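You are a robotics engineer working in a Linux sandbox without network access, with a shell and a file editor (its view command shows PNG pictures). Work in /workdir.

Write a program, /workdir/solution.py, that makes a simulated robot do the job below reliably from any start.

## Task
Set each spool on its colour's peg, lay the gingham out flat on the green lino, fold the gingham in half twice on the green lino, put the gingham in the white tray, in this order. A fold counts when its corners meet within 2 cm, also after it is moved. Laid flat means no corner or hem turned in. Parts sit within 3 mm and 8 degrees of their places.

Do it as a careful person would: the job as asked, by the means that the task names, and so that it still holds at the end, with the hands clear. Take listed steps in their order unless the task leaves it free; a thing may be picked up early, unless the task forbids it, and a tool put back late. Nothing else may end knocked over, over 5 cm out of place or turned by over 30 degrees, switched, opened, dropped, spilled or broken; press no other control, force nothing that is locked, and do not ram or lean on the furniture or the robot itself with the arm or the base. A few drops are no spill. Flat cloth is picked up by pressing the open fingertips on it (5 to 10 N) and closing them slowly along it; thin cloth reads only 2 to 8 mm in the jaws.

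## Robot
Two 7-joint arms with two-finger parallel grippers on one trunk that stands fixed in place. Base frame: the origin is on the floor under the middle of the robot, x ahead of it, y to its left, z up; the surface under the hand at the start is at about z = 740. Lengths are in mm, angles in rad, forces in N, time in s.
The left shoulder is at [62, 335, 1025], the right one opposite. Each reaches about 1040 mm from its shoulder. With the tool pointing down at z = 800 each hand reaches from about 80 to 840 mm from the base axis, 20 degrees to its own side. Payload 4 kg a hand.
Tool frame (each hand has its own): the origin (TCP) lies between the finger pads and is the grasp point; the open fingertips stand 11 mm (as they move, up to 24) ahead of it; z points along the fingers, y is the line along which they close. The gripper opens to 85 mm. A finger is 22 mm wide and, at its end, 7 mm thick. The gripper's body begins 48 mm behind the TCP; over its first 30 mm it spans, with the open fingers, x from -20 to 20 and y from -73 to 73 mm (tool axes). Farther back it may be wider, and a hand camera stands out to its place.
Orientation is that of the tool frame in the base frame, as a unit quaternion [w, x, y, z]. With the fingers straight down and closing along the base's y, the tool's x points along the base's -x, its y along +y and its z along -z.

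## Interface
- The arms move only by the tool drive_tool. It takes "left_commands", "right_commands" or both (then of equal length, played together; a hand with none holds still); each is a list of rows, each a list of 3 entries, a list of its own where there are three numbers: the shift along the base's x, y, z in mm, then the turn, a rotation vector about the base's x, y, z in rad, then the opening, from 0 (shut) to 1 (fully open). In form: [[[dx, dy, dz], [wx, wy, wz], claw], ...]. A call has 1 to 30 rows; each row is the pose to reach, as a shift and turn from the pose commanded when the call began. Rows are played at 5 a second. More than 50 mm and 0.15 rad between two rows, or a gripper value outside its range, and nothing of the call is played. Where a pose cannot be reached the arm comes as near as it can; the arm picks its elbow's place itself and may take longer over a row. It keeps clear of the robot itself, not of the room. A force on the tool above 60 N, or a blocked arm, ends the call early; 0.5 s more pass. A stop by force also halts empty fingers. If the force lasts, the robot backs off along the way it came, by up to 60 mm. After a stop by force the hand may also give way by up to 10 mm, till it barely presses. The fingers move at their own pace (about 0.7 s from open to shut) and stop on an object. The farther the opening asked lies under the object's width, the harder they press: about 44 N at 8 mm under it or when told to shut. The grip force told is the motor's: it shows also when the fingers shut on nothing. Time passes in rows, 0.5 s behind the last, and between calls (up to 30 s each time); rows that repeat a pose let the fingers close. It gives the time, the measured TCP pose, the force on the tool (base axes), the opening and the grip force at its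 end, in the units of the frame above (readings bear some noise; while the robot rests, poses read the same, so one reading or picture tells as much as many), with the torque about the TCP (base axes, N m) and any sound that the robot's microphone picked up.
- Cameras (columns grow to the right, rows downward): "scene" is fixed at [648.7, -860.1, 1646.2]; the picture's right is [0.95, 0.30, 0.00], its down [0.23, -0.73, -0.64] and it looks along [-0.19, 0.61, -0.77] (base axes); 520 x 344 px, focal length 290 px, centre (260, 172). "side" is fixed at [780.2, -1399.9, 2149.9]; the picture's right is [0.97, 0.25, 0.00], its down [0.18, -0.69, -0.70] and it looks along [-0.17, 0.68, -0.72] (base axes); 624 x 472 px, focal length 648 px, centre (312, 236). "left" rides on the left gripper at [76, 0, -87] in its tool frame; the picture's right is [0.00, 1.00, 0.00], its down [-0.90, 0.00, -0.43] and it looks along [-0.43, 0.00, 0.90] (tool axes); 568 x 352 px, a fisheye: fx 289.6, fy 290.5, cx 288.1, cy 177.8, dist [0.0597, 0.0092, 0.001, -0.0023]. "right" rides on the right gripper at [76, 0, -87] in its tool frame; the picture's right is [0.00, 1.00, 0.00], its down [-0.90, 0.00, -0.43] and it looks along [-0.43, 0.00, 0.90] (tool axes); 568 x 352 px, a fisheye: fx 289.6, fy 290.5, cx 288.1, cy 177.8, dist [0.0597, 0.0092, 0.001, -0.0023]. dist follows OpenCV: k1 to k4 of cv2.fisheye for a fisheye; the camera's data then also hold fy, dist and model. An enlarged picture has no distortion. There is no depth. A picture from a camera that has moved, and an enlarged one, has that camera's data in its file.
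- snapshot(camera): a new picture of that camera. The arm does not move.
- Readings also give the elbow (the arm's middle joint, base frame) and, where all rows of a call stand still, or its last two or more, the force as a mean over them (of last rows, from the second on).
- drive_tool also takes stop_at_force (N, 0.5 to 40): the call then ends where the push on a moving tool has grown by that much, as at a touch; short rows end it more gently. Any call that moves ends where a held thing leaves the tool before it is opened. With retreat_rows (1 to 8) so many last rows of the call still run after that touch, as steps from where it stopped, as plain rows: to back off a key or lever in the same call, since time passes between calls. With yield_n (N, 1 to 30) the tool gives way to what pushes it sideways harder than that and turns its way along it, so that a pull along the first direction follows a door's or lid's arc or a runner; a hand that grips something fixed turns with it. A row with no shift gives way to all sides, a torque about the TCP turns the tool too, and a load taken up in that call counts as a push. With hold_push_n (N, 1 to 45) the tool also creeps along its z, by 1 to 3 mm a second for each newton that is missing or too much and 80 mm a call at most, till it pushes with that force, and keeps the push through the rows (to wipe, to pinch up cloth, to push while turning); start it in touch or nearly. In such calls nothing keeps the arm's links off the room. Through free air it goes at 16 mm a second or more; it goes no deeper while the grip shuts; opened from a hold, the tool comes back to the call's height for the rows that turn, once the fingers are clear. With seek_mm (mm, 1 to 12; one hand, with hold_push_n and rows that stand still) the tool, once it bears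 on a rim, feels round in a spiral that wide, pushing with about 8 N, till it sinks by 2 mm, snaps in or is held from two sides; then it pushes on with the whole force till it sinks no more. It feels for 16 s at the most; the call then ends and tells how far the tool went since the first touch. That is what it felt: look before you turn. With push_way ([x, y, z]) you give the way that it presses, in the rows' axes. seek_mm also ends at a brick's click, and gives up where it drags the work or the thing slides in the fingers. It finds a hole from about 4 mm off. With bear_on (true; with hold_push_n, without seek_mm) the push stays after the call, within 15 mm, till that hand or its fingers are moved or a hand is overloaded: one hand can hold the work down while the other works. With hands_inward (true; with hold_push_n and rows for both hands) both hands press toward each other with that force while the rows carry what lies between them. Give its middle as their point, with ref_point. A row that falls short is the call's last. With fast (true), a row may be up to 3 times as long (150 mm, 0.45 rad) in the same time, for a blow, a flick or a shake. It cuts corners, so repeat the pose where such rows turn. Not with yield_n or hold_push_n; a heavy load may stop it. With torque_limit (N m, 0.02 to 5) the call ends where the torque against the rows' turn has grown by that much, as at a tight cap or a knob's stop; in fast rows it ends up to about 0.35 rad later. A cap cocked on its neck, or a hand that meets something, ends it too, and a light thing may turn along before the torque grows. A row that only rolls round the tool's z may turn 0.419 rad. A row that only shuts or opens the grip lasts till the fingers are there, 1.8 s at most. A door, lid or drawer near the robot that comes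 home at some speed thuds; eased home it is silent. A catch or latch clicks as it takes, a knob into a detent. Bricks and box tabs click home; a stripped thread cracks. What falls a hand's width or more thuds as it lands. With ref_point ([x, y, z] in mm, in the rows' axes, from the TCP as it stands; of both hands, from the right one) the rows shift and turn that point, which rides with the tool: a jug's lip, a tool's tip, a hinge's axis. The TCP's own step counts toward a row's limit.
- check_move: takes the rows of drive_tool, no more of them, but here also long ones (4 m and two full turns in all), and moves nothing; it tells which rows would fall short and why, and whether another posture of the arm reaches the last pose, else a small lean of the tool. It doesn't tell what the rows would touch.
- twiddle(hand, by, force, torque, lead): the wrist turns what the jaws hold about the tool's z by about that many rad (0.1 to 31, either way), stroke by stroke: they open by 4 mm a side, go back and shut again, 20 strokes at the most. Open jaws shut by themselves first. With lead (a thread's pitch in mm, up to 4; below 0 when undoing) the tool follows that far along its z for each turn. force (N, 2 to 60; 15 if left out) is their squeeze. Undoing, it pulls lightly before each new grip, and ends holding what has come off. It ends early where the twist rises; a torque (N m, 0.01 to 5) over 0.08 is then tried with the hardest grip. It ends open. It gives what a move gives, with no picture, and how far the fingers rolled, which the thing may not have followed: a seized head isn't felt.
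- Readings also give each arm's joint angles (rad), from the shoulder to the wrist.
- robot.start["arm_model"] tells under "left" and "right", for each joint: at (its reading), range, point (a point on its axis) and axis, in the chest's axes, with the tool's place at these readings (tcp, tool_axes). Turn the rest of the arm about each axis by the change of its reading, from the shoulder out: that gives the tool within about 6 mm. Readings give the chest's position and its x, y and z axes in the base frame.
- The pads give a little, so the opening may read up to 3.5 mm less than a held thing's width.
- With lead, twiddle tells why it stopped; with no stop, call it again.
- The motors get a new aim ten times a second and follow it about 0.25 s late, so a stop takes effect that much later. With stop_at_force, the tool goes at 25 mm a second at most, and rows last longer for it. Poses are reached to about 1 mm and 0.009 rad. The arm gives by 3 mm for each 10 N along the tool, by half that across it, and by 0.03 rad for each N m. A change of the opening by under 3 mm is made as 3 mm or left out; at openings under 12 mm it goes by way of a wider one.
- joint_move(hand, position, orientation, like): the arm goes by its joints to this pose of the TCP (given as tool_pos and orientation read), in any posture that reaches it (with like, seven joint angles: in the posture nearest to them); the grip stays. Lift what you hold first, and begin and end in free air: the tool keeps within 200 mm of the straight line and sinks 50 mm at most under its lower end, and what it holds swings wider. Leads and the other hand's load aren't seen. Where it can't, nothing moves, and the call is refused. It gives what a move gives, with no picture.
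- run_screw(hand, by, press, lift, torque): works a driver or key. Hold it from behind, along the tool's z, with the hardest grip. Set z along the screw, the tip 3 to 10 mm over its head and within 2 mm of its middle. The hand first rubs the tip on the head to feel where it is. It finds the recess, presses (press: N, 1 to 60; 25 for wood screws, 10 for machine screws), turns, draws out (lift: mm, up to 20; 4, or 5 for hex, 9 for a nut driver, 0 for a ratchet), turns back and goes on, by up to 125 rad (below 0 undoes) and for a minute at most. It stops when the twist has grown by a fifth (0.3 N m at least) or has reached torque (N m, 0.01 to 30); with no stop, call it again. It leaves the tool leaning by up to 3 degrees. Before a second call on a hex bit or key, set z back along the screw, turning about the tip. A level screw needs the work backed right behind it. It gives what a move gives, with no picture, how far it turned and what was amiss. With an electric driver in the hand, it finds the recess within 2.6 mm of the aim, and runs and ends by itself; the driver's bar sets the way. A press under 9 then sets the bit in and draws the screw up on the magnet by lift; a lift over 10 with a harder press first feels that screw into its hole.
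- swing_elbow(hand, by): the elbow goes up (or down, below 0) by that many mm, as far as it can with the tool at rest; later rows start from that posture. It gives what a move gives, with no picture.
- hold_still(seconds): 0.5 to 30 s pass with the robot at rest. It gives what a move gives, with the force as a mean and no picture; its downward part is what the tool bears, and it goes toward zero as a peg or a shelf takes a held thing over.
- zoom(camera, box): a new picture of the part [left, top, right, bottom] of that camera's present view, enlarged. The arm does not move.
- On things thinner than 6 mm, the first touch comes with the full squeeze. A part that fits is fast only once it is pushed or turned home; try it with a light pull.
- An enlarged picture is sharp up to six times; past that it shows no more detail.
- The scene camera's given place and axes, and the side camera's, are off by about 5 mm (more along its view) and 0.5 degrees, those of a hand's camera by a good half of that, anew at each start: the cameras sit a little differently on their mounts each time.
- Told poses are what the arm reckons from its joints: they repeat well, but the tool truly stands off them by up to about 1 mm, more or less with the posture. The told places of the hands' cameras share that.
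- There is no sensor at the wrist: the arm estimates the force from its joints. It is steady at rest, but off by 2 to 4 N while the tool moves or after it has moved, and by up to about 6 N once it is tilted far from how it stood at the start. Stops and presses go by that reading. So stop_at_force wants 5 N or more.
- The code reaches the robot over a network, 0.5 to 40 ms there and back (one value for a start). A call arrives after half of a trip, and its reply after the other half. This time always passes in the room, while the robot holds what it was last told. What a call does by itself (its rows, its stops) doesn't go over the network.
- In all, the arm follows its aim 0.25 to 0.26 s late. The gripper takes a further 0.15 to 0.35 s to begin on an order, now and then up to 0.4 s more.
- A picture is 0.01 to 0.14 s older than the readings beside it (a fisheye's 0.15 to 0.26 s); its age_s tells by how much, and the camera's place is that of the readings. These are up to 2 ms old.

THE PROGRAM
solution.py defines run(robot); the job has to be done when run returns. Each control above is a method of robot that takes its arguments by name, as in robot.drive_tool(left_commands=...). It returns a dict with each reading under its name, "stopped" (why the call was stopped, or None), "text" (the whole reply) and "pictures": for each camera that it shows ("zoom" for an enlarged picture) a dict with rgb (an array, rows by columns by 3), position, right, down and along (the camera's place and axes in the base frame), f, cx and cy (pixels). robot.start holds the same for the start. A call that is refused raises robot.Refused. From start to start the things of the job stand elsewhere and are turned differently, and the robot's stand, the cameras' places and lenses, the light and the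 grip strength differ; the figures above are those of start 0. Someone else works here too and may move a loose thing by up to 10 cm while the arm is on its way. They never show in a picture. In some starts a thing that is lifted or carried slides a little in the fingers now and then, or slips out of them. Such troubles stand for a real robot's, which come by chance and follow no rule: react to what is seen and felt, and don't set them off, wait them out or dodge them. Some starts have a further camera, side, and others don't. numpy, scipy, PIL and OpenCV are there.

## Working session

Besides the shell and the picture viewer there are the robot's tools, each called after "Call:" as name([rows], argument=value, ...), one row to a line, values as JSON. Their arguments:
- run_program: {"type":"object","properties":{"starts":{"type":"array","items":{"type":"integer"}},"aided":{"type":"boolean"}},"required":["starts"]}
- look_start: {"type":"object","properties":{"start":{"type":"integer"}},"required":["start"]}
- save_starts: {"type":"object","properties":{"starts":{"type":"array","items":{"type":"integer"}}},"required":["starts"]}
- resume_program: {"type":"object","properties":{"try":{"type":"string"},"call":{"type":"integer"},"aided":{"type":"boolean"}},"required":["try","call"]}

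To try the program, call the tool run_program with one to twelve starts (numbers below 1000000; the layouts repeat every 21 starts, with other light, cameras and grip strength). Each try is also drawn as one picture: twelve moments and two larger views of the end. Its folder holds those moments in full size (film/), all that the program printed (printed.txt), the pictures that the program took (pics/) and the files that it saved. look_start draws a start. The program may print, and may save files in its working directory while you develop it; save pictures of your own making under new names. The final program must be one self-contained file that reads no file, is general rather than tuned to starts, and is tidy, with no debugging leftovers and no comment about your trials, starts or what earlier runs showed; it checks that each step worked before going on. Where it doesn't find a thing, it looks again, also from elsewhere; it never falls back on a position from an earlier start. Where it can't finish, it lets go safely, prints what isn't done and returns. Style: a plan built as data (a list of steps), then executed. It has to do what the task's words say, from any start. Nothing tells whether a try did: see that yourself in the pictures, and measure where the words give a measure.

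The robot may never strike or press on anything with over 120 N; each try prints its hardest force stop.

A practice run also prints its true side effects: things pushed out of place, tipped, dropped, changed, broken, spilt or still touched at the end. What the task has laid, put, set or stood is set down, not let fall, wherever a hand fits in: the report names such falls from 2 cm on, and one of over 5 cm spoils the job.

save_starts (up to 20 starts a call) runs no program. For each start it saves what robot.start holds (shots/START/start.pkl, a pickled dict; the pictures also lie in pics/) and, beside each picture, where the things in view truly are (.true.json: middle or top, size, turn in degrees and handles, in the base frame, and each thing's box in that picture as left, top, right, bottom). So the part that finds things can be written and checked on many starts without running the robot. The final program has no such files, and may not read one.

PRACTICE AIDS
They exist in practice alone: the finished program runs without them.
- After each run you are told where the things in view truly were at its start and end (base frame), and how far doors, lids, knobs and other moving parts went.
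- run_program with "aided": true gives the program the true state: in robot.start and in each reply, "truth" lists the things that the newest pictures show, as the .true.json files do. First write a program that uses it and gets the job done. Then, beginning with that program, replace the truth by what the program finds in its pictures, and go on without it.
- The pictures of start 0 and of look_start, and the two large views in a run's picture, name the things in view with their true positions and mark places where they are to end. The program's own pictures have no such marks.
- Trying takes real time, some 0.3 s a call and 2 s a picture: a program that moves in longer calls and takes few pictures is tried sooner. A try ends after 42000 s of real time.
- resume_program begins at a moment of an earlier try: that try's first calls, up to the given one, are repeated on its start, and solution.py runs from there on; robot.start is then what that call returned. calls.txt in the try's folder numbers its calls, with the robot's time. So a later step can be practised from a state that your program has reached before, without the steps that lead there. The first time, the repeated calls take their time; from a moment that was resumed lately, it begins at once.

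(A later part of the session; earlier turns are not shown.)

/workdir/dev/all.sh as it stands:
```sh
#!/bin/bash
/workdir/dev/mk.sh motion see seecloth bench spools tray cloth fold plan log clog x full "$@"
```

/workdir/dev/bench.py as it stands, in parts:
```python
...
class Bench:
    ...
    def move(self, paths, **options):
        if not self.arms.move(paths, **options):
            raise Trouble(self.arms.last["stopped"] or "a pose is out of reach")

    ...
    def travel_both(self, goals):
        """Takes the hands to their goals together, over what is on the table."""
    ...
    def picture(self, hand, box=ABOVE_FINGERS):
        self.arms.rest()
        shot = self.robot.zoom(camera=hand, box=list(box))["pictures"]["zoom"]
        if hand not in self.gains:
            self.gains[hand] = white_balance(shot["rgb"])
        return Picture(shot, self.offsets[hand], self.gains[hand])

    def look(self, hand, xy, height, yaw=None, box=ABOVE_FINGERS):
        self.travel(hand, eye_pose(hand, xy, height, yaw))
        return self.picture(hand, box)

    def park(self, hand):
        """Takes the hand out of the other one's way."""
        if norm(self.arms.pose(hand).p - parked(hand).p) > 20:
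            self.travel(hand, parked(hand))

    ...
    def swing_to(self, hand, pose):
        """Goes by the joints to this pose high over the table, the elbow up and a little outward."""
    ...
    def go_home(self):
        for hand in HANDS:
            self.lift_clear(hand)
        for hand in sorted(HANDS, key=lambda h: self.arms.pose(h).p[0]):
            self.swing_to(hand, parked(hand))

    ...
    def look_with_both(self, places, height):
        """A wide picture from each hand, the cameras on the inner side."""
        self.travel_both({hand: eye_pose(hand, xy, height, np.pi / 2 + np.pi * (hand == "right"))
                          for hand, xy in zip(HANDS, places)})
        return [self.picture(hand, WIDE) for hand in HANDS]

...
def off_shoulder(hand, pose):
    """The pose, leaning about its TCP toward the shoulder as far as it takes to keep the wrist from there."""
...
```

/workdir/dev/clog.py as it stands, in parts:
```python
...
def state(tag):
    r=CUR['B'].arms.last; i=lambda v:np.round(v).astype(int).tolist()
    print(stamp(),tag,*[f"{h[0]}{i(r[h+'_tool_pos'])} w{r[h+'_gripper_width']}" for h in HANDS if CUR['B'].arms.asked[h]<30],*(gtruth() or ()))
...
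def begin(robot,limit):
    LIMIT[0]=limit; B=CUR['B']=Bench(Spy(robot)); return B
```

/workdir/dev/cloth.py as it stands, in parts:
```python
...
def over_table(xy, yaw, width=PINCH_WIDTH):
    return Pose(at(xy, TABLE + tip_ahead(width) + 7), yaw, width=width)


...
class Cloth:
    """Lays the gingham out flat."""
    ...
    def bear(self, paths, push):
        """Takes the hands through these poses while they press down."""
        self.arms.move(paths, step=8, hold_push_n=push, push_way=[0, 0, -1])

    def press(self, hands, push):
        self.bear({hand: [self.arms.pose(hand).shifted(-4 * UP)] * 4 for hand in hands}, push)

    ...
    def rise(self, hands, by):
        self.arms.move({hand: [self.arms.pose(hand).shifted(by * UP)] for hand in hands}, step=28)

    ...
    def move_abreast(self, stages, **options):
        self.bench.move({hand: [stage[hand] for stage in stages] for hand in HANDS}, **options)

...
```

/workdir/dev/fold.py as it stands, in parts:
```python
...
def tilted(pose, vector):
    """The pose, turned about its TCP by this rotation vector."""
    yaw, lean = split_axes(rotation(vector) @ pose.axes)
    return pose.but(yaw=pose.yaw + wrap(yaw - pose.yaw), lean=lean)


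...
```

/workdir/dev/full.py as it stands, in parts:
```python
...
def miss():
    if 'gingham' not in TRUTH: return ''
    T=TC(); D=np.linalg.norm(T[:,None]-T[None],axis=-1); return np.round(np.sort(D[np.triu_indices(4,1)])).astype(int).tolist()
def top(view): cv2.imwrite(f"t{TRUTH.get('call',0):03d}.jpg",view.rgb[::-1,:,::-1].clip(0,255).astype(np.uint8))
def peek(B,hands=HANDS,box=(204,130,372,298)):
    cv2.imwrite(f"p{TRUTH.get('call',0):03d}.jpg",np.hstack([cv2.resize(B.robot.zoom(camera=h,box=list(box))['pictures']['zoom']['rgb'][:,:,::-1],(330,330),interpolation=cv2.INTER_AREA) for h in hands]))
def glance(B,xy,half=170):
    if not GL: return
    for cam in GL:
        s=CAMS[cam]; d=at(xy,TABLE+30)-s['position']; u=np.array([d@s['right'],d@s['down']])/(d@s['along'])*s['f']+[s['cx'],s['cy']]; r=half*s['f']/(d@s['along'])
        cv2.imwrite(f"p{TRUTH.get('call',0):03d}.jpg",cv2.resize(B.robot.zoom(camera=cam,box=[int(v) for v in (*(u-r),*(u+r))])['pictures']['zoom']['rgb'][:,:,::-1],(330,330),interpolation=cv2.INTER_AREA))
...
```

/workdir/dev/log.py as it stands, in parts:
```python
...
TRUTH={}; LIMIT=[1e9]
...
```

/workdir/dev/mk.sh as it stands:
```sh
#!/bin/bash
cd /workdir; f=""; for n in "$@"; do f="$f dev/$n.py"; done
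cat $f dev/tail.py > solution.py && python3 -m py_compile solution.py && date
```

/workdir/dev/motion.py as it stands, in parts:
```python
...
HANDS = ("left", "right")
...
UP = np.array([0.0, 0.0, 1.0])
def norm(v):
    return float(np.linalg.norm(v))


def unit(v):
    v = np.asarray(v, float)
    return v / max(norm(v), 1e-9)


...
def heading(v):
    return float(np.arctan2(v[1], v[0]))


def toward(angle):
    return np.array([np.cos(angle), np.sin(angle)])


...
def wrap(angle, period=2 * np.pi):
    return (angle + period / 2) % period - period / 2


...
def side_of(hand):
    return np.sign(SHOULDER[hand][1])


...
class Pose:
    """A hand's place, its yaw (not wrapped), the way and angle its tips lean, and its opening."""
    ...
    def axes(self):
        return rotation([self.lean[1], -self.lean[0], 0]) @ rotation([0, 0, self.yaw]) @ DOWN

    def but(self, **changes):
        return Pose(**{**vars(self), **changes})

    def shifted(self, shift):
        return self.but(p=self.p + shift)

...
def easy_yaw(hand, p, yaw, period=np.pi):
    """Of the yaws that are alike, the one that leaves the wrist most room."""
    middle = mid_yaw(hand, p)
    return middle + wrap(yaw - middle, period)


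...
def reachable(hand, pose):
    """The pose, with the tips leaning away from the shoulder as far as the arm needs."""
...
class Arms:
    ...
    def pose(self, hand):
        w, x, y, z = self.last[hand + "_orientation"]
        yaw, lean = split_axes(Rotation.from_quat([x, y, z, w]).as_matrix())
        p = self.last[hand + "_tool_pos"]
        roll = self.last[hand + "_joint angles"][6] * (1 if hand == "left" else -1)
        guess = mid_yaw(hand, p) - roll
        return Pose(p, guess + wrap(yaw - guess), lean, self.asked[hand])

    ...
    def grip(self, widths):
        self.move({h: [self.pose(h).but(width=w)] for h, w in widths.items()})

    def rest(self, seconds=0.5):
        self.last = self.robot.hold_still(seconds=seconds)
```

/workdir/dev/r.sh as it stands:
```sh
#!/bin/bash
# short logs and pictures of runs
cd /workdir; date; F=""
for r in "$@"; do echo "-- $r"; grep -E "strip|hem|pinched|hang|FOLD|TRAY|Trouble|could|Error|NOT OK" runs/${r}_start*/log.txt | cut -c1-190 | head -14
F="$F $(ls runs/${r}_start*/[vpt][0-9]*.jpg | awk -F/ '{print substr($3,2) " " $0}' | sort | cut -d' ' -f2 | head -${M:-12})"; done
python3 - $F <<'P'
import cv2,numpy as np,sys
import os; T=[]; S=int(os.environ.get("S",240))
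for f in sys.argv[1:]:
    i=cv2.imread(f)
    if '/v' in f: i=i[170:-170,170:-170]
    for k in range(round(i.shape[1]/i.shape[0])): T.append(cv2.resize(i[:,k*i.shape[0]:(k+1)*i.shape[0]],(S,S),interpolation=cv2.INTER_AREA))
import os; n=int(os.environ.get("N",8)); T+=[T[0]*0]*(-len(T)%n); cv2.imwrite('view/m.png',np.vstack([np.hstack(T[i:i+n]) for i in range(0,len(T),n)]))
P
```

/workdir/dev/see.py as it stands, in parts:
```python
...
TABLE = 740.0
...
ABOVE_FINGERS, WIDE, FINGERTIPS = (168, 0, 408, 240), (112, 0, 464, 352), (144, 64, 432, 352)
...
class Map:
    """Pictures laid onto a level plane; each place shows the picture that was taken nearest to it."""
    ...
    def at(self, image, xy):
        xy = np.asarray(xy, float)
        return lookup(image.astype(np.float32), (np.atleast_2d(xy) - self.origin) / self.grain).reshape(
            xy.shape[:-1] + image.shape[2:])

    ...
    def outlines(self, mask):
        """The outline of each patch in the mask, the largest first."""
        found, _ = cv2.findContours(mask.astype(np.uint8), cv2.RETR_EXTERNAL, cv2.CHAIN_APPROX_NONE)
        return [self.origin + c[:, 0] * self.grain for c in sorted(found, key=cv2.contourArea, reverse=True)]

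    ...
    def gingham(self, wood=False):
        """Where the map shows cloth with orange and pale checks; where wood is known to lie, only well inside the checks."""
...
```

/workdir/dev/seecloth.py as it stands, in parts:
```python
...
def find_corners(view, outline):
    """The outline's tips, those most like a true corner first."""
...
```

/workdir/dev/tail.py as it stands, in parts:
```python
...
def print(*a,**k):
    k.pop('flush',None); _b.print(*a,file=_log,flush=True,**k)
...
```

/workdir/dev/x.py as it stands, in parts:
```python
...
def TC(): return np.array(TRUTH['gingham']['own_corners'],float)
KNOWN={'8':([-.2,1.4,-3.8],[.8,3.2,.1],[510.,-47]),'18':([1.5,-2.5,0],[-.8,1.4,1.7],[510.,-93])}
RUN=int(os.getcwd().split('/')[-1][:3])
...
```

```bash
cd /workdir
cat > dev/e66.py <<'E'
def beak(hand,xy,inward,s0,extra=8):
    w=min(2*(s0+11)+extra,85); p=xy+s0*inward
    return over_table(p,easy_yaw(hand,p,heading(inward),2*np.pi),w)
def run(robot):
    global GL; GL=()
    B=begin(robot,3000); l,r,p=KNOWN[os.getcwd().split('start')[-1]]; B.offsets={'left':np.array(l),'right':np.array(r)}
    A=B.arms; A.rest(); C=Cloth(B,None,None)
    P=dict(sl=14,sr=20,push=5); P.update(VAR.get(RUN,{})); print(P)
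    B.look_with_both([np.array([420.,-47+115*side_of(h)]) for h in HANDS],470)
    T=TC()[:,:2]; state('strip'); poses={}
    for h in HANDS:
        s=side_of(h); mine=T[s*(T[:,1]+50)>0]; xy=np.array([mine[:,0].max(),s*(s*mine[:,1]).max()])
        poses[h]=beak(h,xy,unit([-1,-s]),P['s'+h[0]])
    B.travel_both(poses); peek(B); C.press(poses,P['push']); state('pressed')
    C.bear({h:[A.pose(h).but(width=0)] for h in poses},P['push']); state('shut'); peek(B)
    C.rise(poses,30); state('up'); peek(B)
    A.move({h:[A.pose(h).shifted([-50,-8*side_of(h),110])] for h in poses},step=25); A.rest(1); state('high'); peek(B,box=(144,60,432,348))
    GL=('side',); glance(B,(450,-50),260)
VAR={}
E
dev/all.sh e66
```

```text
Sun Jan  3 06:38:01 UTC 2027
```

Call:
resume_program(try="106_start8", call=164, aided=true)

```text
start 8: the program ran to its end; ended at 350 s after 21 calls; force stops 0; side effects: cover fabric is still touched; picture: runs/170_start8/film.png
truly, at the start (base frame, mm): red linen spool middle [493.0, 207.0, 769.0], turned -90.0 degrees; green linen spool middle [641.0, 231.0, 769.0], turned -14.0 degrees; blue linen spool middle [373.0, 207.0, 769.0], turned -90.0 degrees; yellow linen spool middle [433.0, 207.0, 769.0], turned -90.0 degrees; black linen spool middle [553.0, 207.0, 769.0], turned -90.0 degrees; gingham middle [778.0, 235.0, 759.0], its own corners [[781.0, 200.0, 742.0], [794.0, 108.0, 756.0], [798.0, 100.0, 763.0], [672.0, 289.0, 741.0]], 27% lying open; green lino top [590.0, -85.0, 740.0], turned -90.0 degrees; fabric tray top [476.0, -430.0, 744.0], turned -73.0 degrees; thread stand middle [493.0, 295.0, 772.0], turned -90.0 degrees; thread board middle [493.0, 255.0, 744.0], turned -90.0 degrees; white tray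 middle [476.0, -430.0, 755.0], turned -73.0 degrees; yellow painting t-shirt middle [766.0, -410.0, 775.0], its own corners (two of the hem, then the upper outer ends) [[847.0, -415.0, 742.0], [771.0, -433.0, 741.0], [750.0, -312.0, 741.0], [827.0, -483.0, 743.0]], the middle of its top edge [674.0, -357.0, 742.0], 17% lying open
truly, at the end (base frame, mm): red linen spool middle [493.0, 207.0, 769.0], turned -90.0 degrees; green linen spool middle [672.0, 236.0, 754.0], turned -90.0 degrees; blue linen spool middle [373.0, 207.0, 769.0], turned -90.0 degrees; yellow linen spool middle [433.0, 207.0, 769.0], turned -90.0 degrees; black linen spool middle [553.0, 207.0, 769.0], turned -90.0 degrees; gingham middle [417.0, -46.0, 813.0], its own corners [[451.0, 116.0, 883.0], [441.0, -205.0, 879.0], [446.0, -211.0, 890.0], [449.0, 113.0, 886.0]], 26% lying open; green lino top [590.0, -85.0, 740.0], turned -90.0 degrees; fabric tray top [476.0, -430.0, 744.0], turned -73.0 degrees; thread board middle [493.0, 255.0, 744.0], turned -90.0 degrees; thread stand middle [493.0, 295.0, 772.0], turned -90.0 degrees; white tray middle [476.0, -430.0, 755.0], turned -73.0 degrees; yellow painting t-shirt middle [766.0, -410.0, 775.0], its own corners (two of the hem, then the upper outer ends) [[847.0, -415.0, 742.0], [771.0, -433.0, 741.0], [750.0, -312.0, 741.0], [827.0, -483.0, 743.0]], the middle of its top edge [674.0, -357.0, 742.0], 17% lying open
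```

```bash
cd /workdir && cut -c1-220 runs/170_start8/log.txt | tail -20; S=330 N=4 M=15 dev/r.sh 170 >/dev/null
```

```text
{'sl': 14, 'sr': 20, 'push': 5}
[6 t332] strip [[506, 129, 742], [507, -230, 741], [511, -232, 742], [508, 122, 748]] 0.5
[10 t340] pressed [[506, 129, 742], [507, -230, 741], [511, -232, 742], [508, 122, 748]] 0.5
[11 t346] shut l[497, 120, 764] w2.8 r[497, -218, 764] w2.8 [[501, 124, 746], [492, -214, 741], [497, -219, 752], [499, 121, 748]] 0.47
[14 t346] up l[498, 119, 792] w2.8 r[496, -218, 792] w2.8 [[502, 123, 774], [491, -213, 769], [496, -218, 780], [499, 120, 776]] 0.46
[18 t350] high l[447, 112, 901] w2.8 r[446, -210, 901] w2.8 [[451, 116, 883], [441, -205, 878], [446, -211, 890], [449, 113, 886]] 0.26
```

View /workdir/view/m.png

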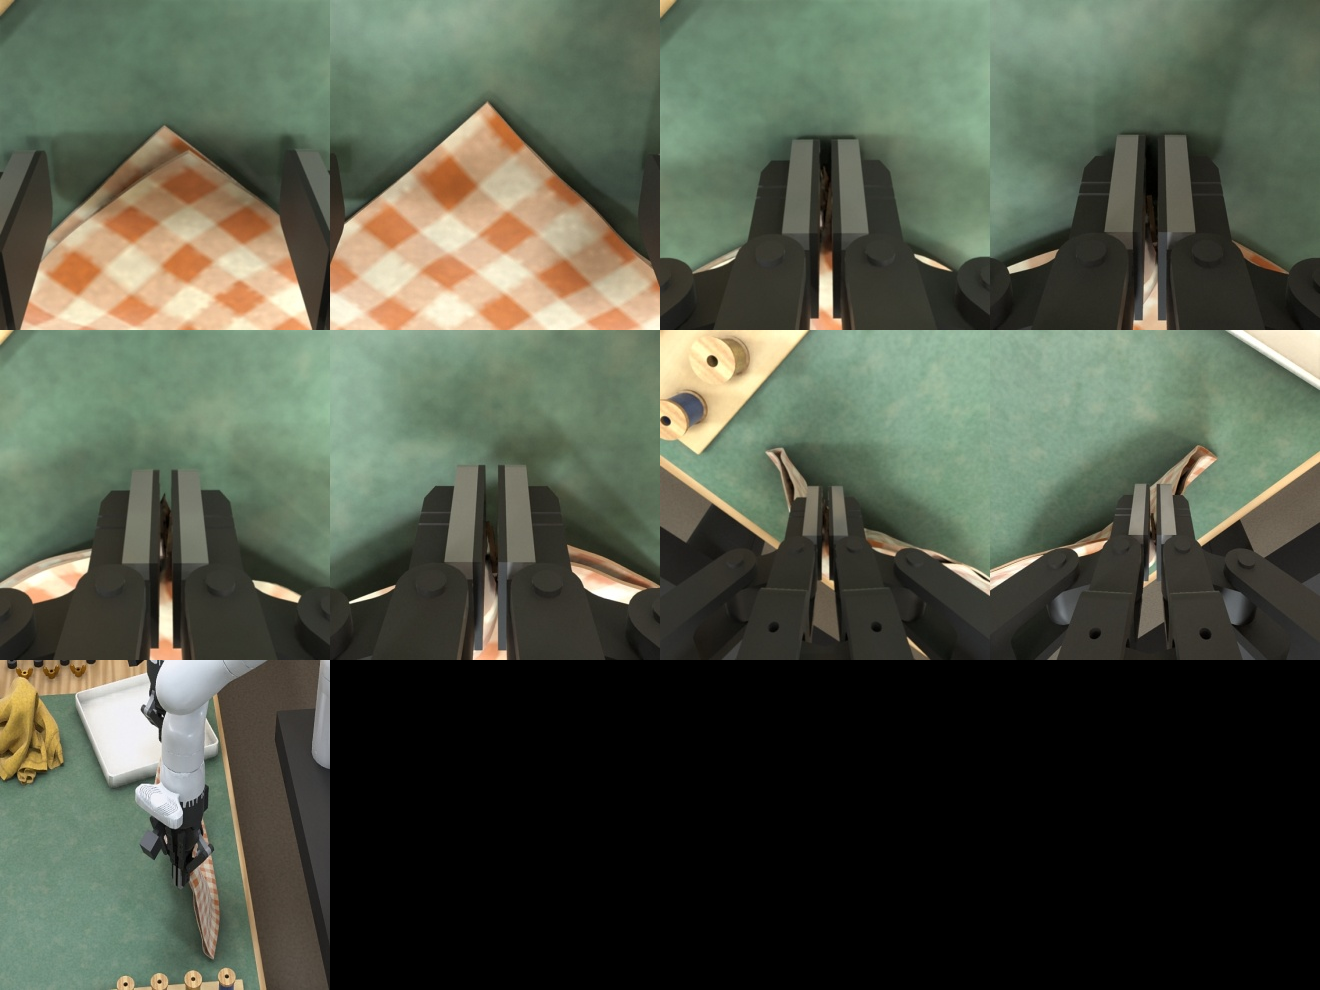

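```bash
cd /workdir
cat > dev/e66.py <<'E'
def beak(hand,xy,inward,s0,extra=8):
    w=min(2*(s0+11)+extra,85); p=xy+s0*inward
    return over_table(p,easy_yaw(hand,p,heading(inward),2*np.pi),w)
def run(robot):
    global GL; GL=()
    B=begin(robot,3000); l,r,p=KNOWN[os.getcwd().split('start')[-1]]; B.offsets={'left':np.array(l),'right':np.array(r)}
    A=B.arms; A.rest(); C=Cloth(B,None,None)
    P=dict(sl=14,sr=14,push=5,tilt=.7,yaw=0,way=-1); P.update(VAR.get(RUN,{})); print(P)
    B.look_with_both([np.array([420.,-47+115*side_of(h)]) for h in HANDS],470)
    T=TC()[:,:2]; state('strip'); poses={}
    for h in HANDS:
        s=side_of(h); mine=T[s*(T[:,1]+50)>0]; xy=np.array([mine[:,0].max(),s*(s*mine[:,1]).max()])
        poses[h]=beak(h,xy,unit([-1,-s]),P['s'+h[0]])
    B.travel_both(poses); C.press(poses,P['push'])
    C.bear({h:[A.pose(h).but(width=0)] for h in poses},P['push']); state('shut')
    def stage(x,z,t):
        o={}
        for h in HANDS:
            s=side_of(h); tip=np.array([x,poses[h].p[1]-3*s,TABLE+z]); q=Pose(tip,poses[h].yaw+s*t*P['yaw'],width=0)
            q=tilted(q,[0,P['way']*t*P['tilt'],0]) if t*P['tilt'] else q
            q=reachable(h,q); o[h]=q.shifted(-16*q.axes[:,2])
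        return o
    if P['way']<0: path=((480,60,0),(520,200,0),(640,195,.3),(570,150,.6),(490,45,1),(450,22,1))
    else: path=((480,60,0),(400,200,0),(330,195,0),(400,150,.6),(500,45,1),(540,14,1))
    C.move_abreast([stage(*a) for a in path],step=25); state('laid'); peek(B)
    A.grip({h:30 for h in HANDS}); state('open'); peek(B)
    A.move({h:[A.pose(h).shifted([P['way']*15,0,z]) for z in (10,60)] for h in HANDS},step=15); state('left')
    g=TC(); pics=B.look_with_both([g[0,:2],g[1,:2]],200)
    for k in (0,1): top(Map([pics[k]],TABLE+4,g[k,:2],60,.4)); TRUTH['call']+=1
    state('end')
VAR={171:{},172:dict(tilt=0,yaw=1.57),173:dict(tilt=0,way=1)}
E
dev/all.sh e66
```

```text
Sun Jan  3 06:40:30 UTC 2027
```

Call:
resume_program(try="106_start8", call=164, aided=true)

```text
start 8: the program ran to its end; ended at 351 s after 10 calls; force stops 0; side effects: cover fabric is still touched; picture: runs/171_start8/film.png
truly, at the start (base frame, mm): red linen spool middle [493.0, 207.0, 769.0], turned -90.0 degrees; green linen spool middle [641.0, 231.0, 769.0], turned -14.0 degrees; blue linen spool middle [373.0, 207.0, 769.0], turned -90.0 degrees; yellow linen spool middle [433.0, 207.0, 769.0], turned -90.0 degrees; black linen spool middle [553.0, 207.0, 769.0], turned -90.0 degrees; gingham middle [778.0, 235.0, 759.0], its own corners [[781.0, 200.0, 742.0], [794.0, 108.0, 756.0], [798.0, 100.0, 763.0], [672.0, 289.0, 741.0]], 27% lying open; green lino top [590.0, -85.0, 740.0], turned -90.0 degrees; fabric tray top [476.0, -430.0, 744.0], turned -73.0 degrees; thread stand middle [493.0, 295.0, 772.0], turned -90.0 degrees; thread board middle [493.0, 255.0, 744.0], turned -90.0 degrees; white tray middle [476.0, -430.0, 755.0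], turned -73.0 degrees; yellow painting t-shirt middle [766.0, -410.0, 775.0], its own corners (two of the hem, then the upper outer ends) [[847.0, -415.0, 742.0], [771.0, -433.0, 741.0], [750.0, -312.0, 741.0], [827.0, -483.0, 743.0]], the middle of its top edge [674.0, -357.0, 742.0], 17% lying open
truly, at the end (base frame, mm): red linen spool middle [493.0, 207.0, 769.0], turned -90.0 degrees; green linen spool middle [672.0, 236.0, 754.0], turned -90.0 degrees; blue linen spool middle [373.0, 207.0, 769.0], turned -90.0 degrees; yellow linen spool middle [433.0, 207.0, 769.0], turned -90.0 degrees; black linen spool middle [553.0, 207.0, 769.0], turned -90.0 degrees; gingham middle [504.0, -50.0, 748.0], its own corners [[478.0, 119.0, 766.0], [476.0, -216.0, 774.0], [473.0, -219.0, 784.0], [472.0, 116.0, 770.0]], 37% lying open; green lino top [590.0, -85.0, 740.0], turned -90.0 degrees; fabric tray top [476.0, -430.0, 744.0], turned -73.0 degrees; thread board middle [493.0, 255.0, 744.0], turned -90.0 degrees; thread stand middle [493.0, 295.0, 772.0], turned -90.0 degrees; white tray middle [476.0, -430.0, 755.0], turned -73.0 degrees; yellow painting t-shirt middle [766.0, -410.0, 775.0], its own corners (two of the hem, then the upper outer ends) [[847.0, -415.0, 742.0], [771.0, -433.0, 741.0], [750.0, -312.0, 741.0], [827.0, -483.0, 743.0]], the middle of its top edge [674.0, -357.0, 742.0], 17% lying open; wing nut middle [627.0, -620.0, 751.0], turned -10.0 degrees
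EXC
```

Call:
resume_program(try="106_start8", call=164, aided=true)

```text
start 8: the program ran to its end; ended at 364 s after 22 calls; force stops 0; side effects: none; picture: runs/172_start8/film.png
truly, at the start (base frame, mm): red linen spool middle [493.0, 207.0, 769.0], turned -90.0 degrees; green linen spool middle [641.0, 231.0, 769.0], turned -14.0 degrees; blue linen spool middle [373.0, 207.0, 769.0], turned -90.0 degrees; yellow linen spool middle [433.0, 207.0, 769.0], turned -90.0 degrees; black linen spool middle [553.0, 207.0, 769.0], turned -90.0 degrees; gingham middle [778.0, 235.0, 759.0], its own corners [[781.0, 200.0, 742.0], [794.0, 108.0, 756.0], [798.0, 100.0, 763.0], [672.0, 289.0, 741.0]], 27% lying open; green lino top [590.0, -85.0, 740.0], turned -90.0 degrees; fabric tray top [476.0, -430.0, 744.0], turned -73.0 degrees; thread stand middle [493.0, 295.0, 772.0], turned -90.0 degrees; thread board middle [493.0, 255.0, 744.0], turned -90.0 degrees; white tray middle [476.0, -430.0, 755.0], turned -73.0 degrees; yellow painting t-shirt middle [766.0, -410.0, 775.0], its own corners (two of the hem, then the upper outer ends) [[847.0, -415.0, 742.0], [771.0, -433.0, 741.0], [750.0, -312.0, 741.0], [827.0, -483.0, 743.0]], the middle of its top edge [674.0, -357.0, 742.0], 17% lying open
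truly, at the end (base frame, mm): red linen spool middle [493.0, 207.0, 769.0], turned -90.0 degrees; green linen spool middle [672.0, 236.0, 754.0], turned -90.0 degrees; blue linen spool middle [373.0, 207.0, 769.0], turned -90.0 degrees; yellow linen spool middle [433.0, 207.0, 769.0], turned -90.0 degrees; black linen spool middle [553.0, 207.0, 769.0], turned -90.0 degrees; gingham middle [493.0, -51.0, 745.0], its own corners [[468.0, 127.0, 749.0], [457.0, -219.0, 752.0], [466.0, -224.0, 750.0], [464.0, 127.0, 762.0]], 41% lying open; green lino top [590.0, -85.0, 740.0], turned -90.0 degrees; fabric tray top [476.0, -430.0, 744.0], turned -73.0 degrees; thread board middle [493.0, 255.0, 744.0], turned -90.0 degrees; thread stand middle [493.0, 295.0, 772.0], turned -90.0 degrees; white tray middle [476.0, -430.0, 755.0], turned -73.0 degrees; yellow painting t-shirt middle [766.0, -410.0, 775.0], its own corners (two of the hem, then the upper outer ends) [[847.0, -415.0, 742.0], [771.0, -433.0, 741.0], [750.0, -312.0, 741.0], [827.0, -483.0, 743.0]], the middle of its top edge [674.0, -357.0, 742.0], 17% lying open; wing nut middle [627.0, -620.0, 751.0], turned -10.0 degrees; black collar middle [595.0, -665.0, 746.0], turned -90.0 degrees; wing nut middle [692.0, -620.0, 751.0], turned 7.0 degrees
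```

Call:
resume_program(try="106_start8", call=164, aided=true)

```text
start 8: the program ran to its end; ended at 361 s after 21 calls; force stops 0; side effects: none; picture: runs/173_start8/film.png
truly, at the start (base frame, mm): red linen spool middle [493.0, 207.0, 769.0], turned -90.0 degrees; green linen spool middle [641.0, 231.0, 769.0], turned -14.0 degrees; blue linen spool middle [373.0, 207.0, 769.0], turned -90.0 degrees; yellow linen spool middle [433.0, 207.0, 769.0], turned -90.0 degrees; black linen spool middle [553.0, 207.0, 769.0], turned -90.0 degrees; gingham middle [778.0, 235.0, 759.0], its own corners [[781.0, 200.0, 742.0], [794.0, 108.0, 756.0], [798.0, 100.0, 763.0], [672.0, 289.0, 741.0]], 27% lying open; green lino top [590.0, -85.0, 740.0], turned -90.0 degrees; fabric tray top [476.0, -430.0, 744.0], turned -73.0 degrees; thread stand middle [493.0, 295.0, 772.0], turned -90.0 degrees; thread board middle [493.0, 255.0, 744.0], turned -90.0 degrees; white tray middle [476.0, -430.0, 755.0], turned -73.0 degrees; yellow painting t-shirt middle [766.0, -410.0, 775.0], its own corners (two of the hem, then the upper outer ends) [[847.0, -415.0, 742.0], [771.0, -433.0, 741.0], [750.0, -312.0, 741.0], [827.0, -483.0, 743.0]], the middle of its top edge [674.0, -357.0, 742.0], 17% lying open
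truly, at the end (base frame, mm): red linen spool middle [493.0, 207.0, 769.0], turned -90.0 degrees; green linen spool middle [672.0, 236.0, 754.0], turned -90.0 degrees; blue linen spool middle [373.0, 207.0, 769.0], turned -90.0 degrees; yellow linen spool middle [433.0, 207.0, 769.0], turned -90.0 degrees; black linen spool middle [553.0, 207.0, 769.0], turned -90.0 degrees; gingham middle [457.0, -51.0, 745.0], its own corners [[546.0, 118.0, 749.0], [545.0, -220.0, 741.0], [545.0, -222.0, 744.0], [546.0, 117.0, 750.0]], 47% lying open; green lino top [590.0, -85.0, 740.0], turned -90.0 degrees; fabric tray top [476.0, -430.0, 744.0], turned -73.0 degrees; thread board middle [493.0, 255.0, 744.0], turned -90.0 degrees; thread stand middle [493.0, 295.0, 772.0], turned -90.0 degrees; white tray middle [476.0, -430.0, 755.0], turned -73.0 degrees; yellow painting t-shirt middle [766.0, -410.0, 775.0], its own corners (two of the hem, then the upper outer ends) [[847.0, -415.0, 742.0], [771.0, -433.0, 741.0], [750.0, -312.0, 741.0], [827.0, -483.0, 743.0]], the middle of its top edge [674.0, -357.0, 742.0], 17% lying open; wing nut middle [627.0, -620.0, 751.0], turned -10.0 degrees; wing nut middle [692.0, -620.0, 751.0], turned 7.0 degrees; black collar middle [595.0, -665.0, 746.0], turned -90.0 degrees; wing nut middle [757.0, -620.0, 751.0], turned -2.0 degrees
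```

```bash
cd /workdir && for r in 171 172 173; do grep -a -v strip runs/${r}_start8/log.txt | cut -c1-200 | tail -12; done; S=260 N=6 M=15 dev/r.sh 171 172 173 >/dev/null
```

```text
    try: _run(robot)
         ~~~~^^^^^^^
  File "solution.py", line 1863, in run
    C.move_abreast([stage(*a) for a in path],step=25); state('laid'); peek(B)
    ~~~~~~~~~~~~~~^^^^^^^^^^^^^^^^^^^^^^^^^^^^^^^^^^^
  File "solution.py", line 1364, in move_abreast
    self.bench.move({hand: [stage[hand] for stage in stages] for hand in HANDS}, **options)
    ~~~~~~~~~~~~~~~^^^^^^^^^^^^^^^^^^^^^^^^^^^^^^^^^^^^^^^^^^^^^^^^^^^^^^^^^^^^^^^^^^^^^^^^
  File "solution.py", line 675, in move
    raise Trouble(self.arms.last["stopped"] or "a pose is out of reach")
<run_path>.Trouble: a pose is out of reach

{'sl': 14, 'sr': 14, 'push': 5, 'tilt': 0, 'yaw': 1.57, 'way': -1}
[9 t345] shut l[498, 120, 764] w4.4 r[501, -223, 764] w1.6 [[501, 124, 746], [499, -222, 747], [501, -224, 753], [499, 120, 748]] 0.48
[10 t351] laid l[449, 116, 775] w2.4 r[450, -219, 776] w1.6 [[448, 117, 759], [452, -217, 759], [448, -220, 765], [449, 117, 760]] 0.4
[13 t352] open [[456, 125, 756], [453, -207, 764], [455, -217, 762], [447, 115, 767]] 0.4
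[16 t354] left [[468, 127, 749], [457, -219, 752], [466, -224, 750], [464, 127, 762]] 0.41
[24 t364] end [[468, 127, 749], [457, -219, 752], [466, -224, 750], [464, 127, 762]] 0.41
{'sl': 14, 'sr': 14, 'push': 5, 'tilt': 0, 'yaw': 0, 'way': 1}
[9 t345] shut l[499, 119, 764] w3.6 r[501, -222, 764] w2.8 [[502, 123, 745], [502, -223, 741], [503, -223, 746], [500, 120, 746]] 0.48
[10 t351] laid l[539, 117, 767] w3.6 r[540, -219, 766] w2.8 [[543, 121, 748], [540, -220, 741], [541, -220, 748], [541, 117, 749]] 0.46
[13 t352] open [[546, 118, 749], [544, -219, 742], [546, -214, 748], [546, 117, 750]] 0.47
[16 t354] left [[546, 118, 749], [545, -220, 741], [545, -222, 744], [546, 117, 750]] 0.47
[23 t361] end [[546, 118, 749], [545, -220, 741], [545, -222, 744], [546, 117, 750]] 0.47ls: cannot access 'runs/171_start*/[vpt][0-9]*.jpg': No such file or directory
```

View /workdir/view/m.png

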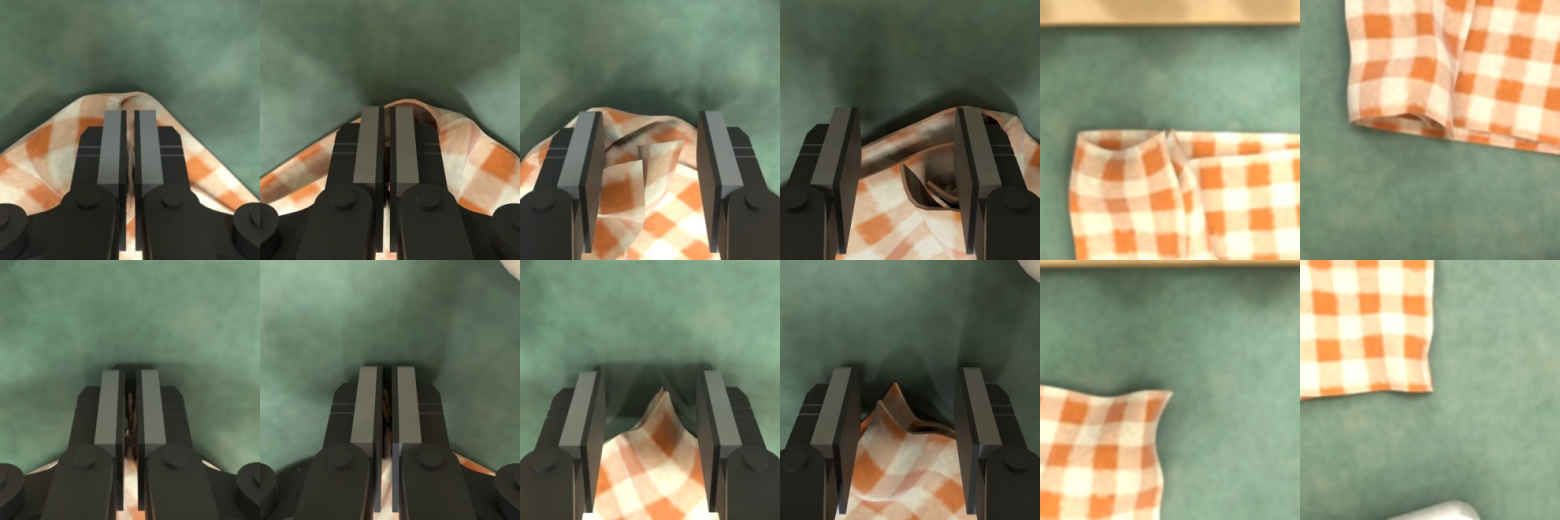

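```bash
cd /workdir
grep -a "NOT OK" runs/171_start8/log.txt | cut -c1-700; sed -n 1,140p dev/fold_v3.py | grep -v "# dev" | head -120
```

```text
[10 t351]   NOT OK {'left': (array([440., 116., 774.]), 3.93, array([0.7, 0. ]), array([459., 115., 783.]), 3.92, [1.342, 0.871, 0.74, 2.393, -0.01, -0.435, -1.71]), 'right': (array([ 440., -219.,  774.]), 2.36, array([0.7, 0. ]), array([ 468., -218.,  787.]), 2.35, [-0.14, 1.03, -0.923, 2.529, -0.859, -1.309, -0.209])} None ['right hand out of reach, approached as far as the arm can: row 25 (row 25: joint 4 at its end (1 is at the shoulder); short by 10.0 mm and 0.0 rad)']


# ---------------------------------------------------------------- folding

FOLD_WIDTH, FOLD_LEAN = 44.0, 0.3
SECOND_PINCHES = ((7, 32), (11, 35), (5, 30), (14, 40), (8, 33))
FOLD_DRAG, FOLD_STROKE = 285.0, 20.0
TOW_WIDTH, TOW_DEPTH, TOW_TILT = 32.0, 4.0, 0.17
HELD_AHEAD, TRAILER, STEER = 12.0, 152.0, np.pi / 4


def leaning(hand, pose, way):
    """The pose, leaning that way about its fingertips as far as the arm needs."""
    for angle in np.arange(0, 0.7, 0.02):
        trial = pose.but(lean=angle * way).shifted(np.sin(angle) * at(-tip_ahead(pose.width) * way, 11))
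        if in_reach(hand, trial, 20):
            return trial
    return pose


def on_edge(xy, yaw, inward, depth, width):
    """The pose that leans inward, with the outer corners of the fingertips just over the cloth, that far from its edge."""
    along, tip_face = at(np.sin(FOLD_LEAN) * inward, -np.cos(FOLD_LEAN)), at(np.cos(FOLD_LEAN) * inward, np.sin(FOLD_LEAN))
    corner = at(xy + depth * inward, TABLE + 10)
    return Pose(corner - tip_ahead(width) * along + 11 * tip_face, yaw, FOLD_LEAN * inward, width)


def held_point(pose):
    return pose.p + HELD_AHEAD * pose.axes[:, 2]


def tow_path(hitch, facing, goal, beyond):
    """The places and headings of a towed cloth's front that bring it, straight, that far beyond the goal."""
    path = []
    for _ in range(80):
        axle = hitch - TRAILER * toward(facing)
        error = wrap(heading(goal - axle) - facing)
        left = beyond - (hitch - goal) @ toward(facing) if abs(error) < 0.5 else 1e3
        if left < 1:
            break
        step, steer = min(20.0, left), np.clip(5 * error, -STEER, STEER)
        hitch, facing = hitch + step * toward(facing + steer), facing + step * np.sin(steer) / TRAILER
        path.append((hitch, facing, left - step))
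    return path


class Folder:
    """Folds the flat cloth by lifting its middle line and laying it down to one side, and tows it into the tray."""

    def __init__(self, cloth, tray):
        self.cloth, self.tray, self.bench, self.arms = cloth, tray, cloth.bench, cloth.arms
        self.spine_way = self.depth = self.breadth = None

    def middle_line(self, turn):
        """Each hand's end of the cloth's middle line that runs most nearly that way from right to left, and its heading."""
        ends = dict(zip(HANDS, self.cloth.sheet.edge_middles(toward(turn))[::2]))
        return ends, turn + wrap(heading(ends["left"] - ends["right"]) - turn)

    def lay_over(self, yaws, lean, line, turn, end, way):
        """Lifts the cloth till both halves hang, turns the line of the hands and lays the cloth down going that way."""
        arms, move, sheet = self.arms, self.cloth.move_abreast, self.cloth.sheet
        left, right = (held_point(arms.pose(hand)) for hand in HANDS)
        middle, gap, start = (left + right)[:2] / 2, norm(left - right) + 2, end - FOLD_DRAG * way
        self.depth, self.breadth = sheet.extent(across(toward(line))).mean() / 2, sheet.extent(toward(line)).mean()
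        self.spine_way, hangs = way, self.depth - 6

        def stage(xy, height, angle):
            poses = {}
            for hand in HANDS:
                outward = side_of(hand) * toward(angle)
                place = at(xy + gap / 2 * outward, TABLE + height)
                pose = reachable(hand, Pose(place + HELD_AHEAD * UP, angle + yaws[hand], -lean * outward, 0))
                poses[hand] = off_shoulder(hand, pose.shifted(place - held_point(pose)))
            return poses

        top = hangs + 42
        move([stage(middle, height, line) for height in (110, top)], step=30)
        move([stage(middle + t * (start - middle), top, line + t * (turn - line)) for t in np.linspace(0, 1, 7)[1:]], step=35)
        arms.rest(1.0)
        self.cloth.check_hold(HANDS)
        move([stage(end - back * way, height, turn) for back, height in
              ((FOLD_DRAG, hangs + 6), (FOLD_DRAG - 105, hangs - 27), (FOLD_STROKE + 25, 38), (FOLD_STROKE - 5, 19))], step=25)
        arms.grip({hand: 34 for hand in HANDS})
        self.cloth.press(HANDS, 3)
        self.cloth.bear({hand: [arms.pose(hand).shifted(at(FOLD_STROKE * way, 0))] for hand in HANDS}, 3)
        arms.move({hand: [arms.pose(hand).shifted(at(8 * way, rise)) for rise in (25, 60)] for hand in HANDS}, step=20)
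        self.check_fold(self.cloth.inspect(end - self.depth / 2 * way)[0])

    def check_fold(self, outline):
        """Layers that do not lie on each other make the outline larger than half the cloth."""
        self.cloth.sheet = sheet = Sheet(outline)
        deeper, broader = sheet.extent(self.spine_way) - self.depth, sheet.extent(across(self.spine_way)) - self.breadth
        if abs(deeper).max() > 14 or abs(broader).max() > 18 or sheet.flaw > 15:
            raise Trouble("the corners do not meet")

    def fold_once(self):
        """Lifts the cloth by the middles of its near and far hems and lays it down sideways."""
        low, high = self.cloth.strip
        side = 1 if low + high < 0 else -1
        end = max((low if side > 0 else -high) + 25, -240) + FOLD_DRAG
        slant = side * max(end - 50, 0) / 420
        turn, yaws = (1 - side) * np.pi / 2, {hand: (1 + side) * np.pi / 2 for hand in HANDS}
        ends, line = self.middle_line(turn)
        self.cloth.pinch({hand: leaning(hand, over_table(ends[hand] - FROM_HEM * side_of(hand) * toward(line), line + yaws[hand],
                                                         FOLD_WIDTH), side_of(hand) * toward(line)) for hand in HANDS})
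        self.lay_over(yaws, 0, line, turn + slant, np.array([self.cloth.place[0] - 100 * abs(slant), side * end]),
                      toward(side * np.pi / 2 + slant))

    def second_lane(self):
        """Where the second fold is to lie, and facing which way, so that one bend leads from there into the tray."""
        tray, y = self.tray, min(self.cloth.strip[1] - 120, 165)
        aside = across(tray.way)

        def spine(way):
            return tray.middle[0] + way * TRAILER - (way * TRAILER + (y - TRAILER - tray.middle[1]) * aside[1]) / aside[0]

        if spine(1) > 490:
            return np.array([np.clip(spine(1), 220 + FOLD_DRAG, 620), y]), toward(0)
        return np.array([min(max(spine(-1), self.cloth.near_end + 130), self.cloth.far_end - FOLD_DRAG), y]), toward(np.pi)
```

```bash
cd /workdir
cat > dev/e67.py <<'E'
def run(robot):
    global GL; GL=()
    B=begin(robot,3000); l,r,p=KNOWN[os.getcwd().split('start')[-1]]; B.offsets={'left':np.array(l),'right':np.array(r)}
    A=B.arms; A.rest(); C=Cloth(B,None,None)
    P=dict(s=14,w=62,push=5,drag=110,slant=.5); P.update(VAR.get(RUN,{})); print(P)
    v=C.view=Map(B.look_with_both([np.array([420.,-47+115*side_of(h)]) for h in HANDS],470),TABLE+2,(420,-47),330)
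    o=v.outlines(v.gingham(v.xy[...,0]<305))[0]; cs=find_corners(v,o); state('strip')
    K={h:min(cs,key=lambda c:norm(c.xy-xy)).xy for h,xy in (('left',(325,130)),('right',(510,130)))}; print(K)
    line=np.pi+wrap(heading(K['left']-K['right'])-np.pi); roll={'left':-np.pi/4,'right':np.pi/4}
    poses={h:over_table(K[h]-P['s']*toward(line-np.pi/2+side_of(h)*np.pi/4),line+roll[h],P['w']) for h in HANDS}
    B.park('left')
    for h in reversed(HANDS): B.swing_to(h,reachable(h,poses[h].shifted(at(45*side_of(h)*toward(line),170))))
    B.travel_both(poses); peek(B); C.press(poses,P['push'])
    C.bear({h:[A.pose(h).but(width=0)] for h in poses},P['push']); C.rise(poses,28); state('pinched'); print(A.last['left_joint angles'],A.last['right_joint angles'])
    mid=(poses['left'].p+poses['right'].p)[:2]/2; gap=norm(poses['left'].p-poses['right'].p)-2
    final=np.pi/2+P['slant']; f=toward(P['slant']); spine=np.array([400.,-110]); hem=spine+180*f
    def stage(xy,z,angle=final,lean=.15):
        o={}
        for h in HANDS:
            out=side_of(h)*toward(angle); tip=at(xy+gap/2*out,TABLE+z)
            q=reachable(h,Pose(tip+18*UP,angle+roll[h],-lean*out,0)); o[h]=off_shoulder(h,q.but(p=tip-18*q.axes[:,2]))
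        return o
    start=hem+P['drag']*f; back=toward(line+np.pi/2)
    C.move_abreast([stage(mid+40*back,130,line),stage(mid+130*back,270,line),stage(mid+190*back,385,line)]+[stage(mid+190*back+t*(start-mid-190*back),385,line+t*(final-line)) for t in (.25,.5,.75,1)],step=35)
    A.rest(1); state('hang'); GL=('side',); glance(B,start,260)
    C.move_abreast([stage(start,368),stage(start-100*f,330),stage(spine-100*f,140)],step=25); state('trailed'); glance(B,spine,260)
    C.move_abreast([stage(spine-10*f,160),stage(hem-85*f,115)],step=25); state('over')
    pic=B.picture('right',WIDE); top(Map([pic],TABLE+3,hem,170)); TRUTH['call']+=1
    T=TC(); low=T[T[:,2]<790,:2]; k=low.mean(0); print('low',low,k)
    aim=k+gap/2*toward(final)+2*toward(final)-6*f
    C.move_abreast([stage(aim-40*f,55),stage(aim-8*f,22,lean=0),stage(aim,12,lean=0)],step=15); state(f'laid {miss()}')
    A.grip({h:30 for h in HANDS}); A.move({h:[A.pose(h).shifted([0,0,z]) for z in (15,60)] for h in HANDS},step=15); state(f'FOLD {miss()}')
    B.go_home(); top(Map([B.look('right',spine+90*f,330,box=WIDE)],TABLE+5,spine+90*f,150,.5))
VAR={}
E
dev/all.sh e67
```

```text
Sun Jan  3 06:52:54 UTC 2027
```

Call:
resume_program(try="106_start8", call=164, aided=true)

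```text
start 8: the program ran to its end; ended at 386 s after 33 calls; force stops 0; side effects: none; picture: runs/174_start8/film.png
truly, at the start (base frame, mm): red linen spool middle [493.0, 207.0, 769.0], turned -90.0 degrees; green linen spool middle [641.0, 231.0, 769.0], turned -14.0 degrees; blue linen spool middle [373.0, 207.0, 769.0], turned -90.0 degrees; yellow linen spool middle [433.0, 207.0, 769.0], turned -90.0 degrees; black linen spool middle [553.0, 207.0, 769.0], turned -90.0 degrees; gingham middle [778.0, 235.0, 759.0], its own corners [[781.0, 200.0, 742.0], [794.0, 108.0, 756.0], [798.0, 100.0, 763.0], [672.0, 289.0, 741.0]], 27% lying open; green lino top [590.0, -85.0, 740.0], turned -90.0 degrees; fabric tray top [476.0, -430.0, 744.0], turned -73.0 degrees; thread stand middle [493.0, 295.0, 772.0], turned -90.0 degrees; thread board middle [493.0, 255.0, 744.0], turned -90.0 degrees; white tray middle [476.0, -430.0, 755.0], turned -73.0 degrees; yellow painting t-shirt middle [766.0, -410.0, 775.0], its own corners (two of the hem, then the upper outer ends) [[847.0, -415.0, 742.0], [771.0, -433.0, 741.0], [750.0, -312.0, 741.0], [827.0, -483.0, 743.0]], the middle of its top edge [674.0, -357.0, 742.0], 17% lying open
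truly, at the end (base frame, mm): red linen spool middle [493.0, 207.0, 769.0], turned -90.0 degrees; green linen spool middle [672.0, 236.0, 754.0], turned -90.0 degrees; blue linen spool middle [373.0, 207.0, 769.0], turned -90.0 degrees; yellow linen spool middle [433.0, 207.0, 769.0], turned -90.0 degrees; black linen spool middle [553.0, 207.0, 769.0], turned -90.0 degrees; gingham middle [417.0, -37.0, 750.0], its own corners [[487.0, -70.0, 748.0], [560.0, -96.0, 741.0], [508.0, 15.0, 741.0], [438.0, -67.0, 755.0]], 27% lying open; green lino top [590.0, -85.0, 740.0], turned -90.0 degrees; fabric tray top [476.0, -430.0, 744.0], turned -73.0 degrees; thread stand middle [493.0, 295.0, 772.0], turned -90.0 degrees; white tray middle [476.0, -430.0, 755.0], turned -73.0 degrees; thread board middle [493.0, 255.0, 744.0], turned -90.0 degrees
```

```bash
cd /workdir && cut -c1-420 runs/174_start8/log.txt | tail -22; S=400 N=3 M=15 dev/r.sh 174 >/dev/null
```

```text
{'s': 14, 'w': 62, 'push': 5, 'drag': 110, 'slant': 0.5}
[6 t332] strip [[506, 129, 742], [507, -230, 741], [511, -232, 742], [508, 122, 748]] 0.5
{'left': array([318.2, 123.3]), 'right': array([509.9, 130.7])}
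[15 t351] pinched l[329, 114, 790] w2.4 r[500, 120, 786] w1.6 [[495, 114, 763], [508, -227, 741], [511, -229, 742], [493, 111, 783]] 0.46
[0.382, 0.579, -0.393, 2.169, 0.476, 0.473, -0.4] [0.613, 1.059, -0.438, 1.054, 0.428, 1.117, -0.209]
[17 t358] hang l[612, 106, 1142] w2.4 r[691, -50, 1142] w1.6 [[692, -42, 1119], [651, -27, 790], [573, 64, 769], [656, -27, 1035]] 0.09
[19 t362] trailed l[271, -81, 898] w2.4 r[354, -235, 898] w1.6 [[346, -230, 876], [563, -92, 741], [505, 17, 741], [310, -201, 777]] 0.37
[21 t365] over l[441, 13, 873] w2.4 r[526, -140, 872] w1.6 [[518, -136, 850], [563, -92, 741], [505, 17, 741], [448, -114, 764]] 0.25
low [[ 563.  -92.]
 [ 505.   17.]
 [ 448. -113.]] [505.3 -62.7]
[24 t369] laid [56, 75, 80, 109, 123, 126] l[418, 85, 770] w2.4 r[499, -64, 770] w1.6 [[493, -63, 746], [560, -96, 741], [508, 15, 741], [438, -67, 755]] 0.27
[26 t372] FOLD [50, 78, 88, 109, 123, 126] [[487, -70, 748], [560, -96, 741], [508, 15, 741], [438, -67, 755]] 0.27
```

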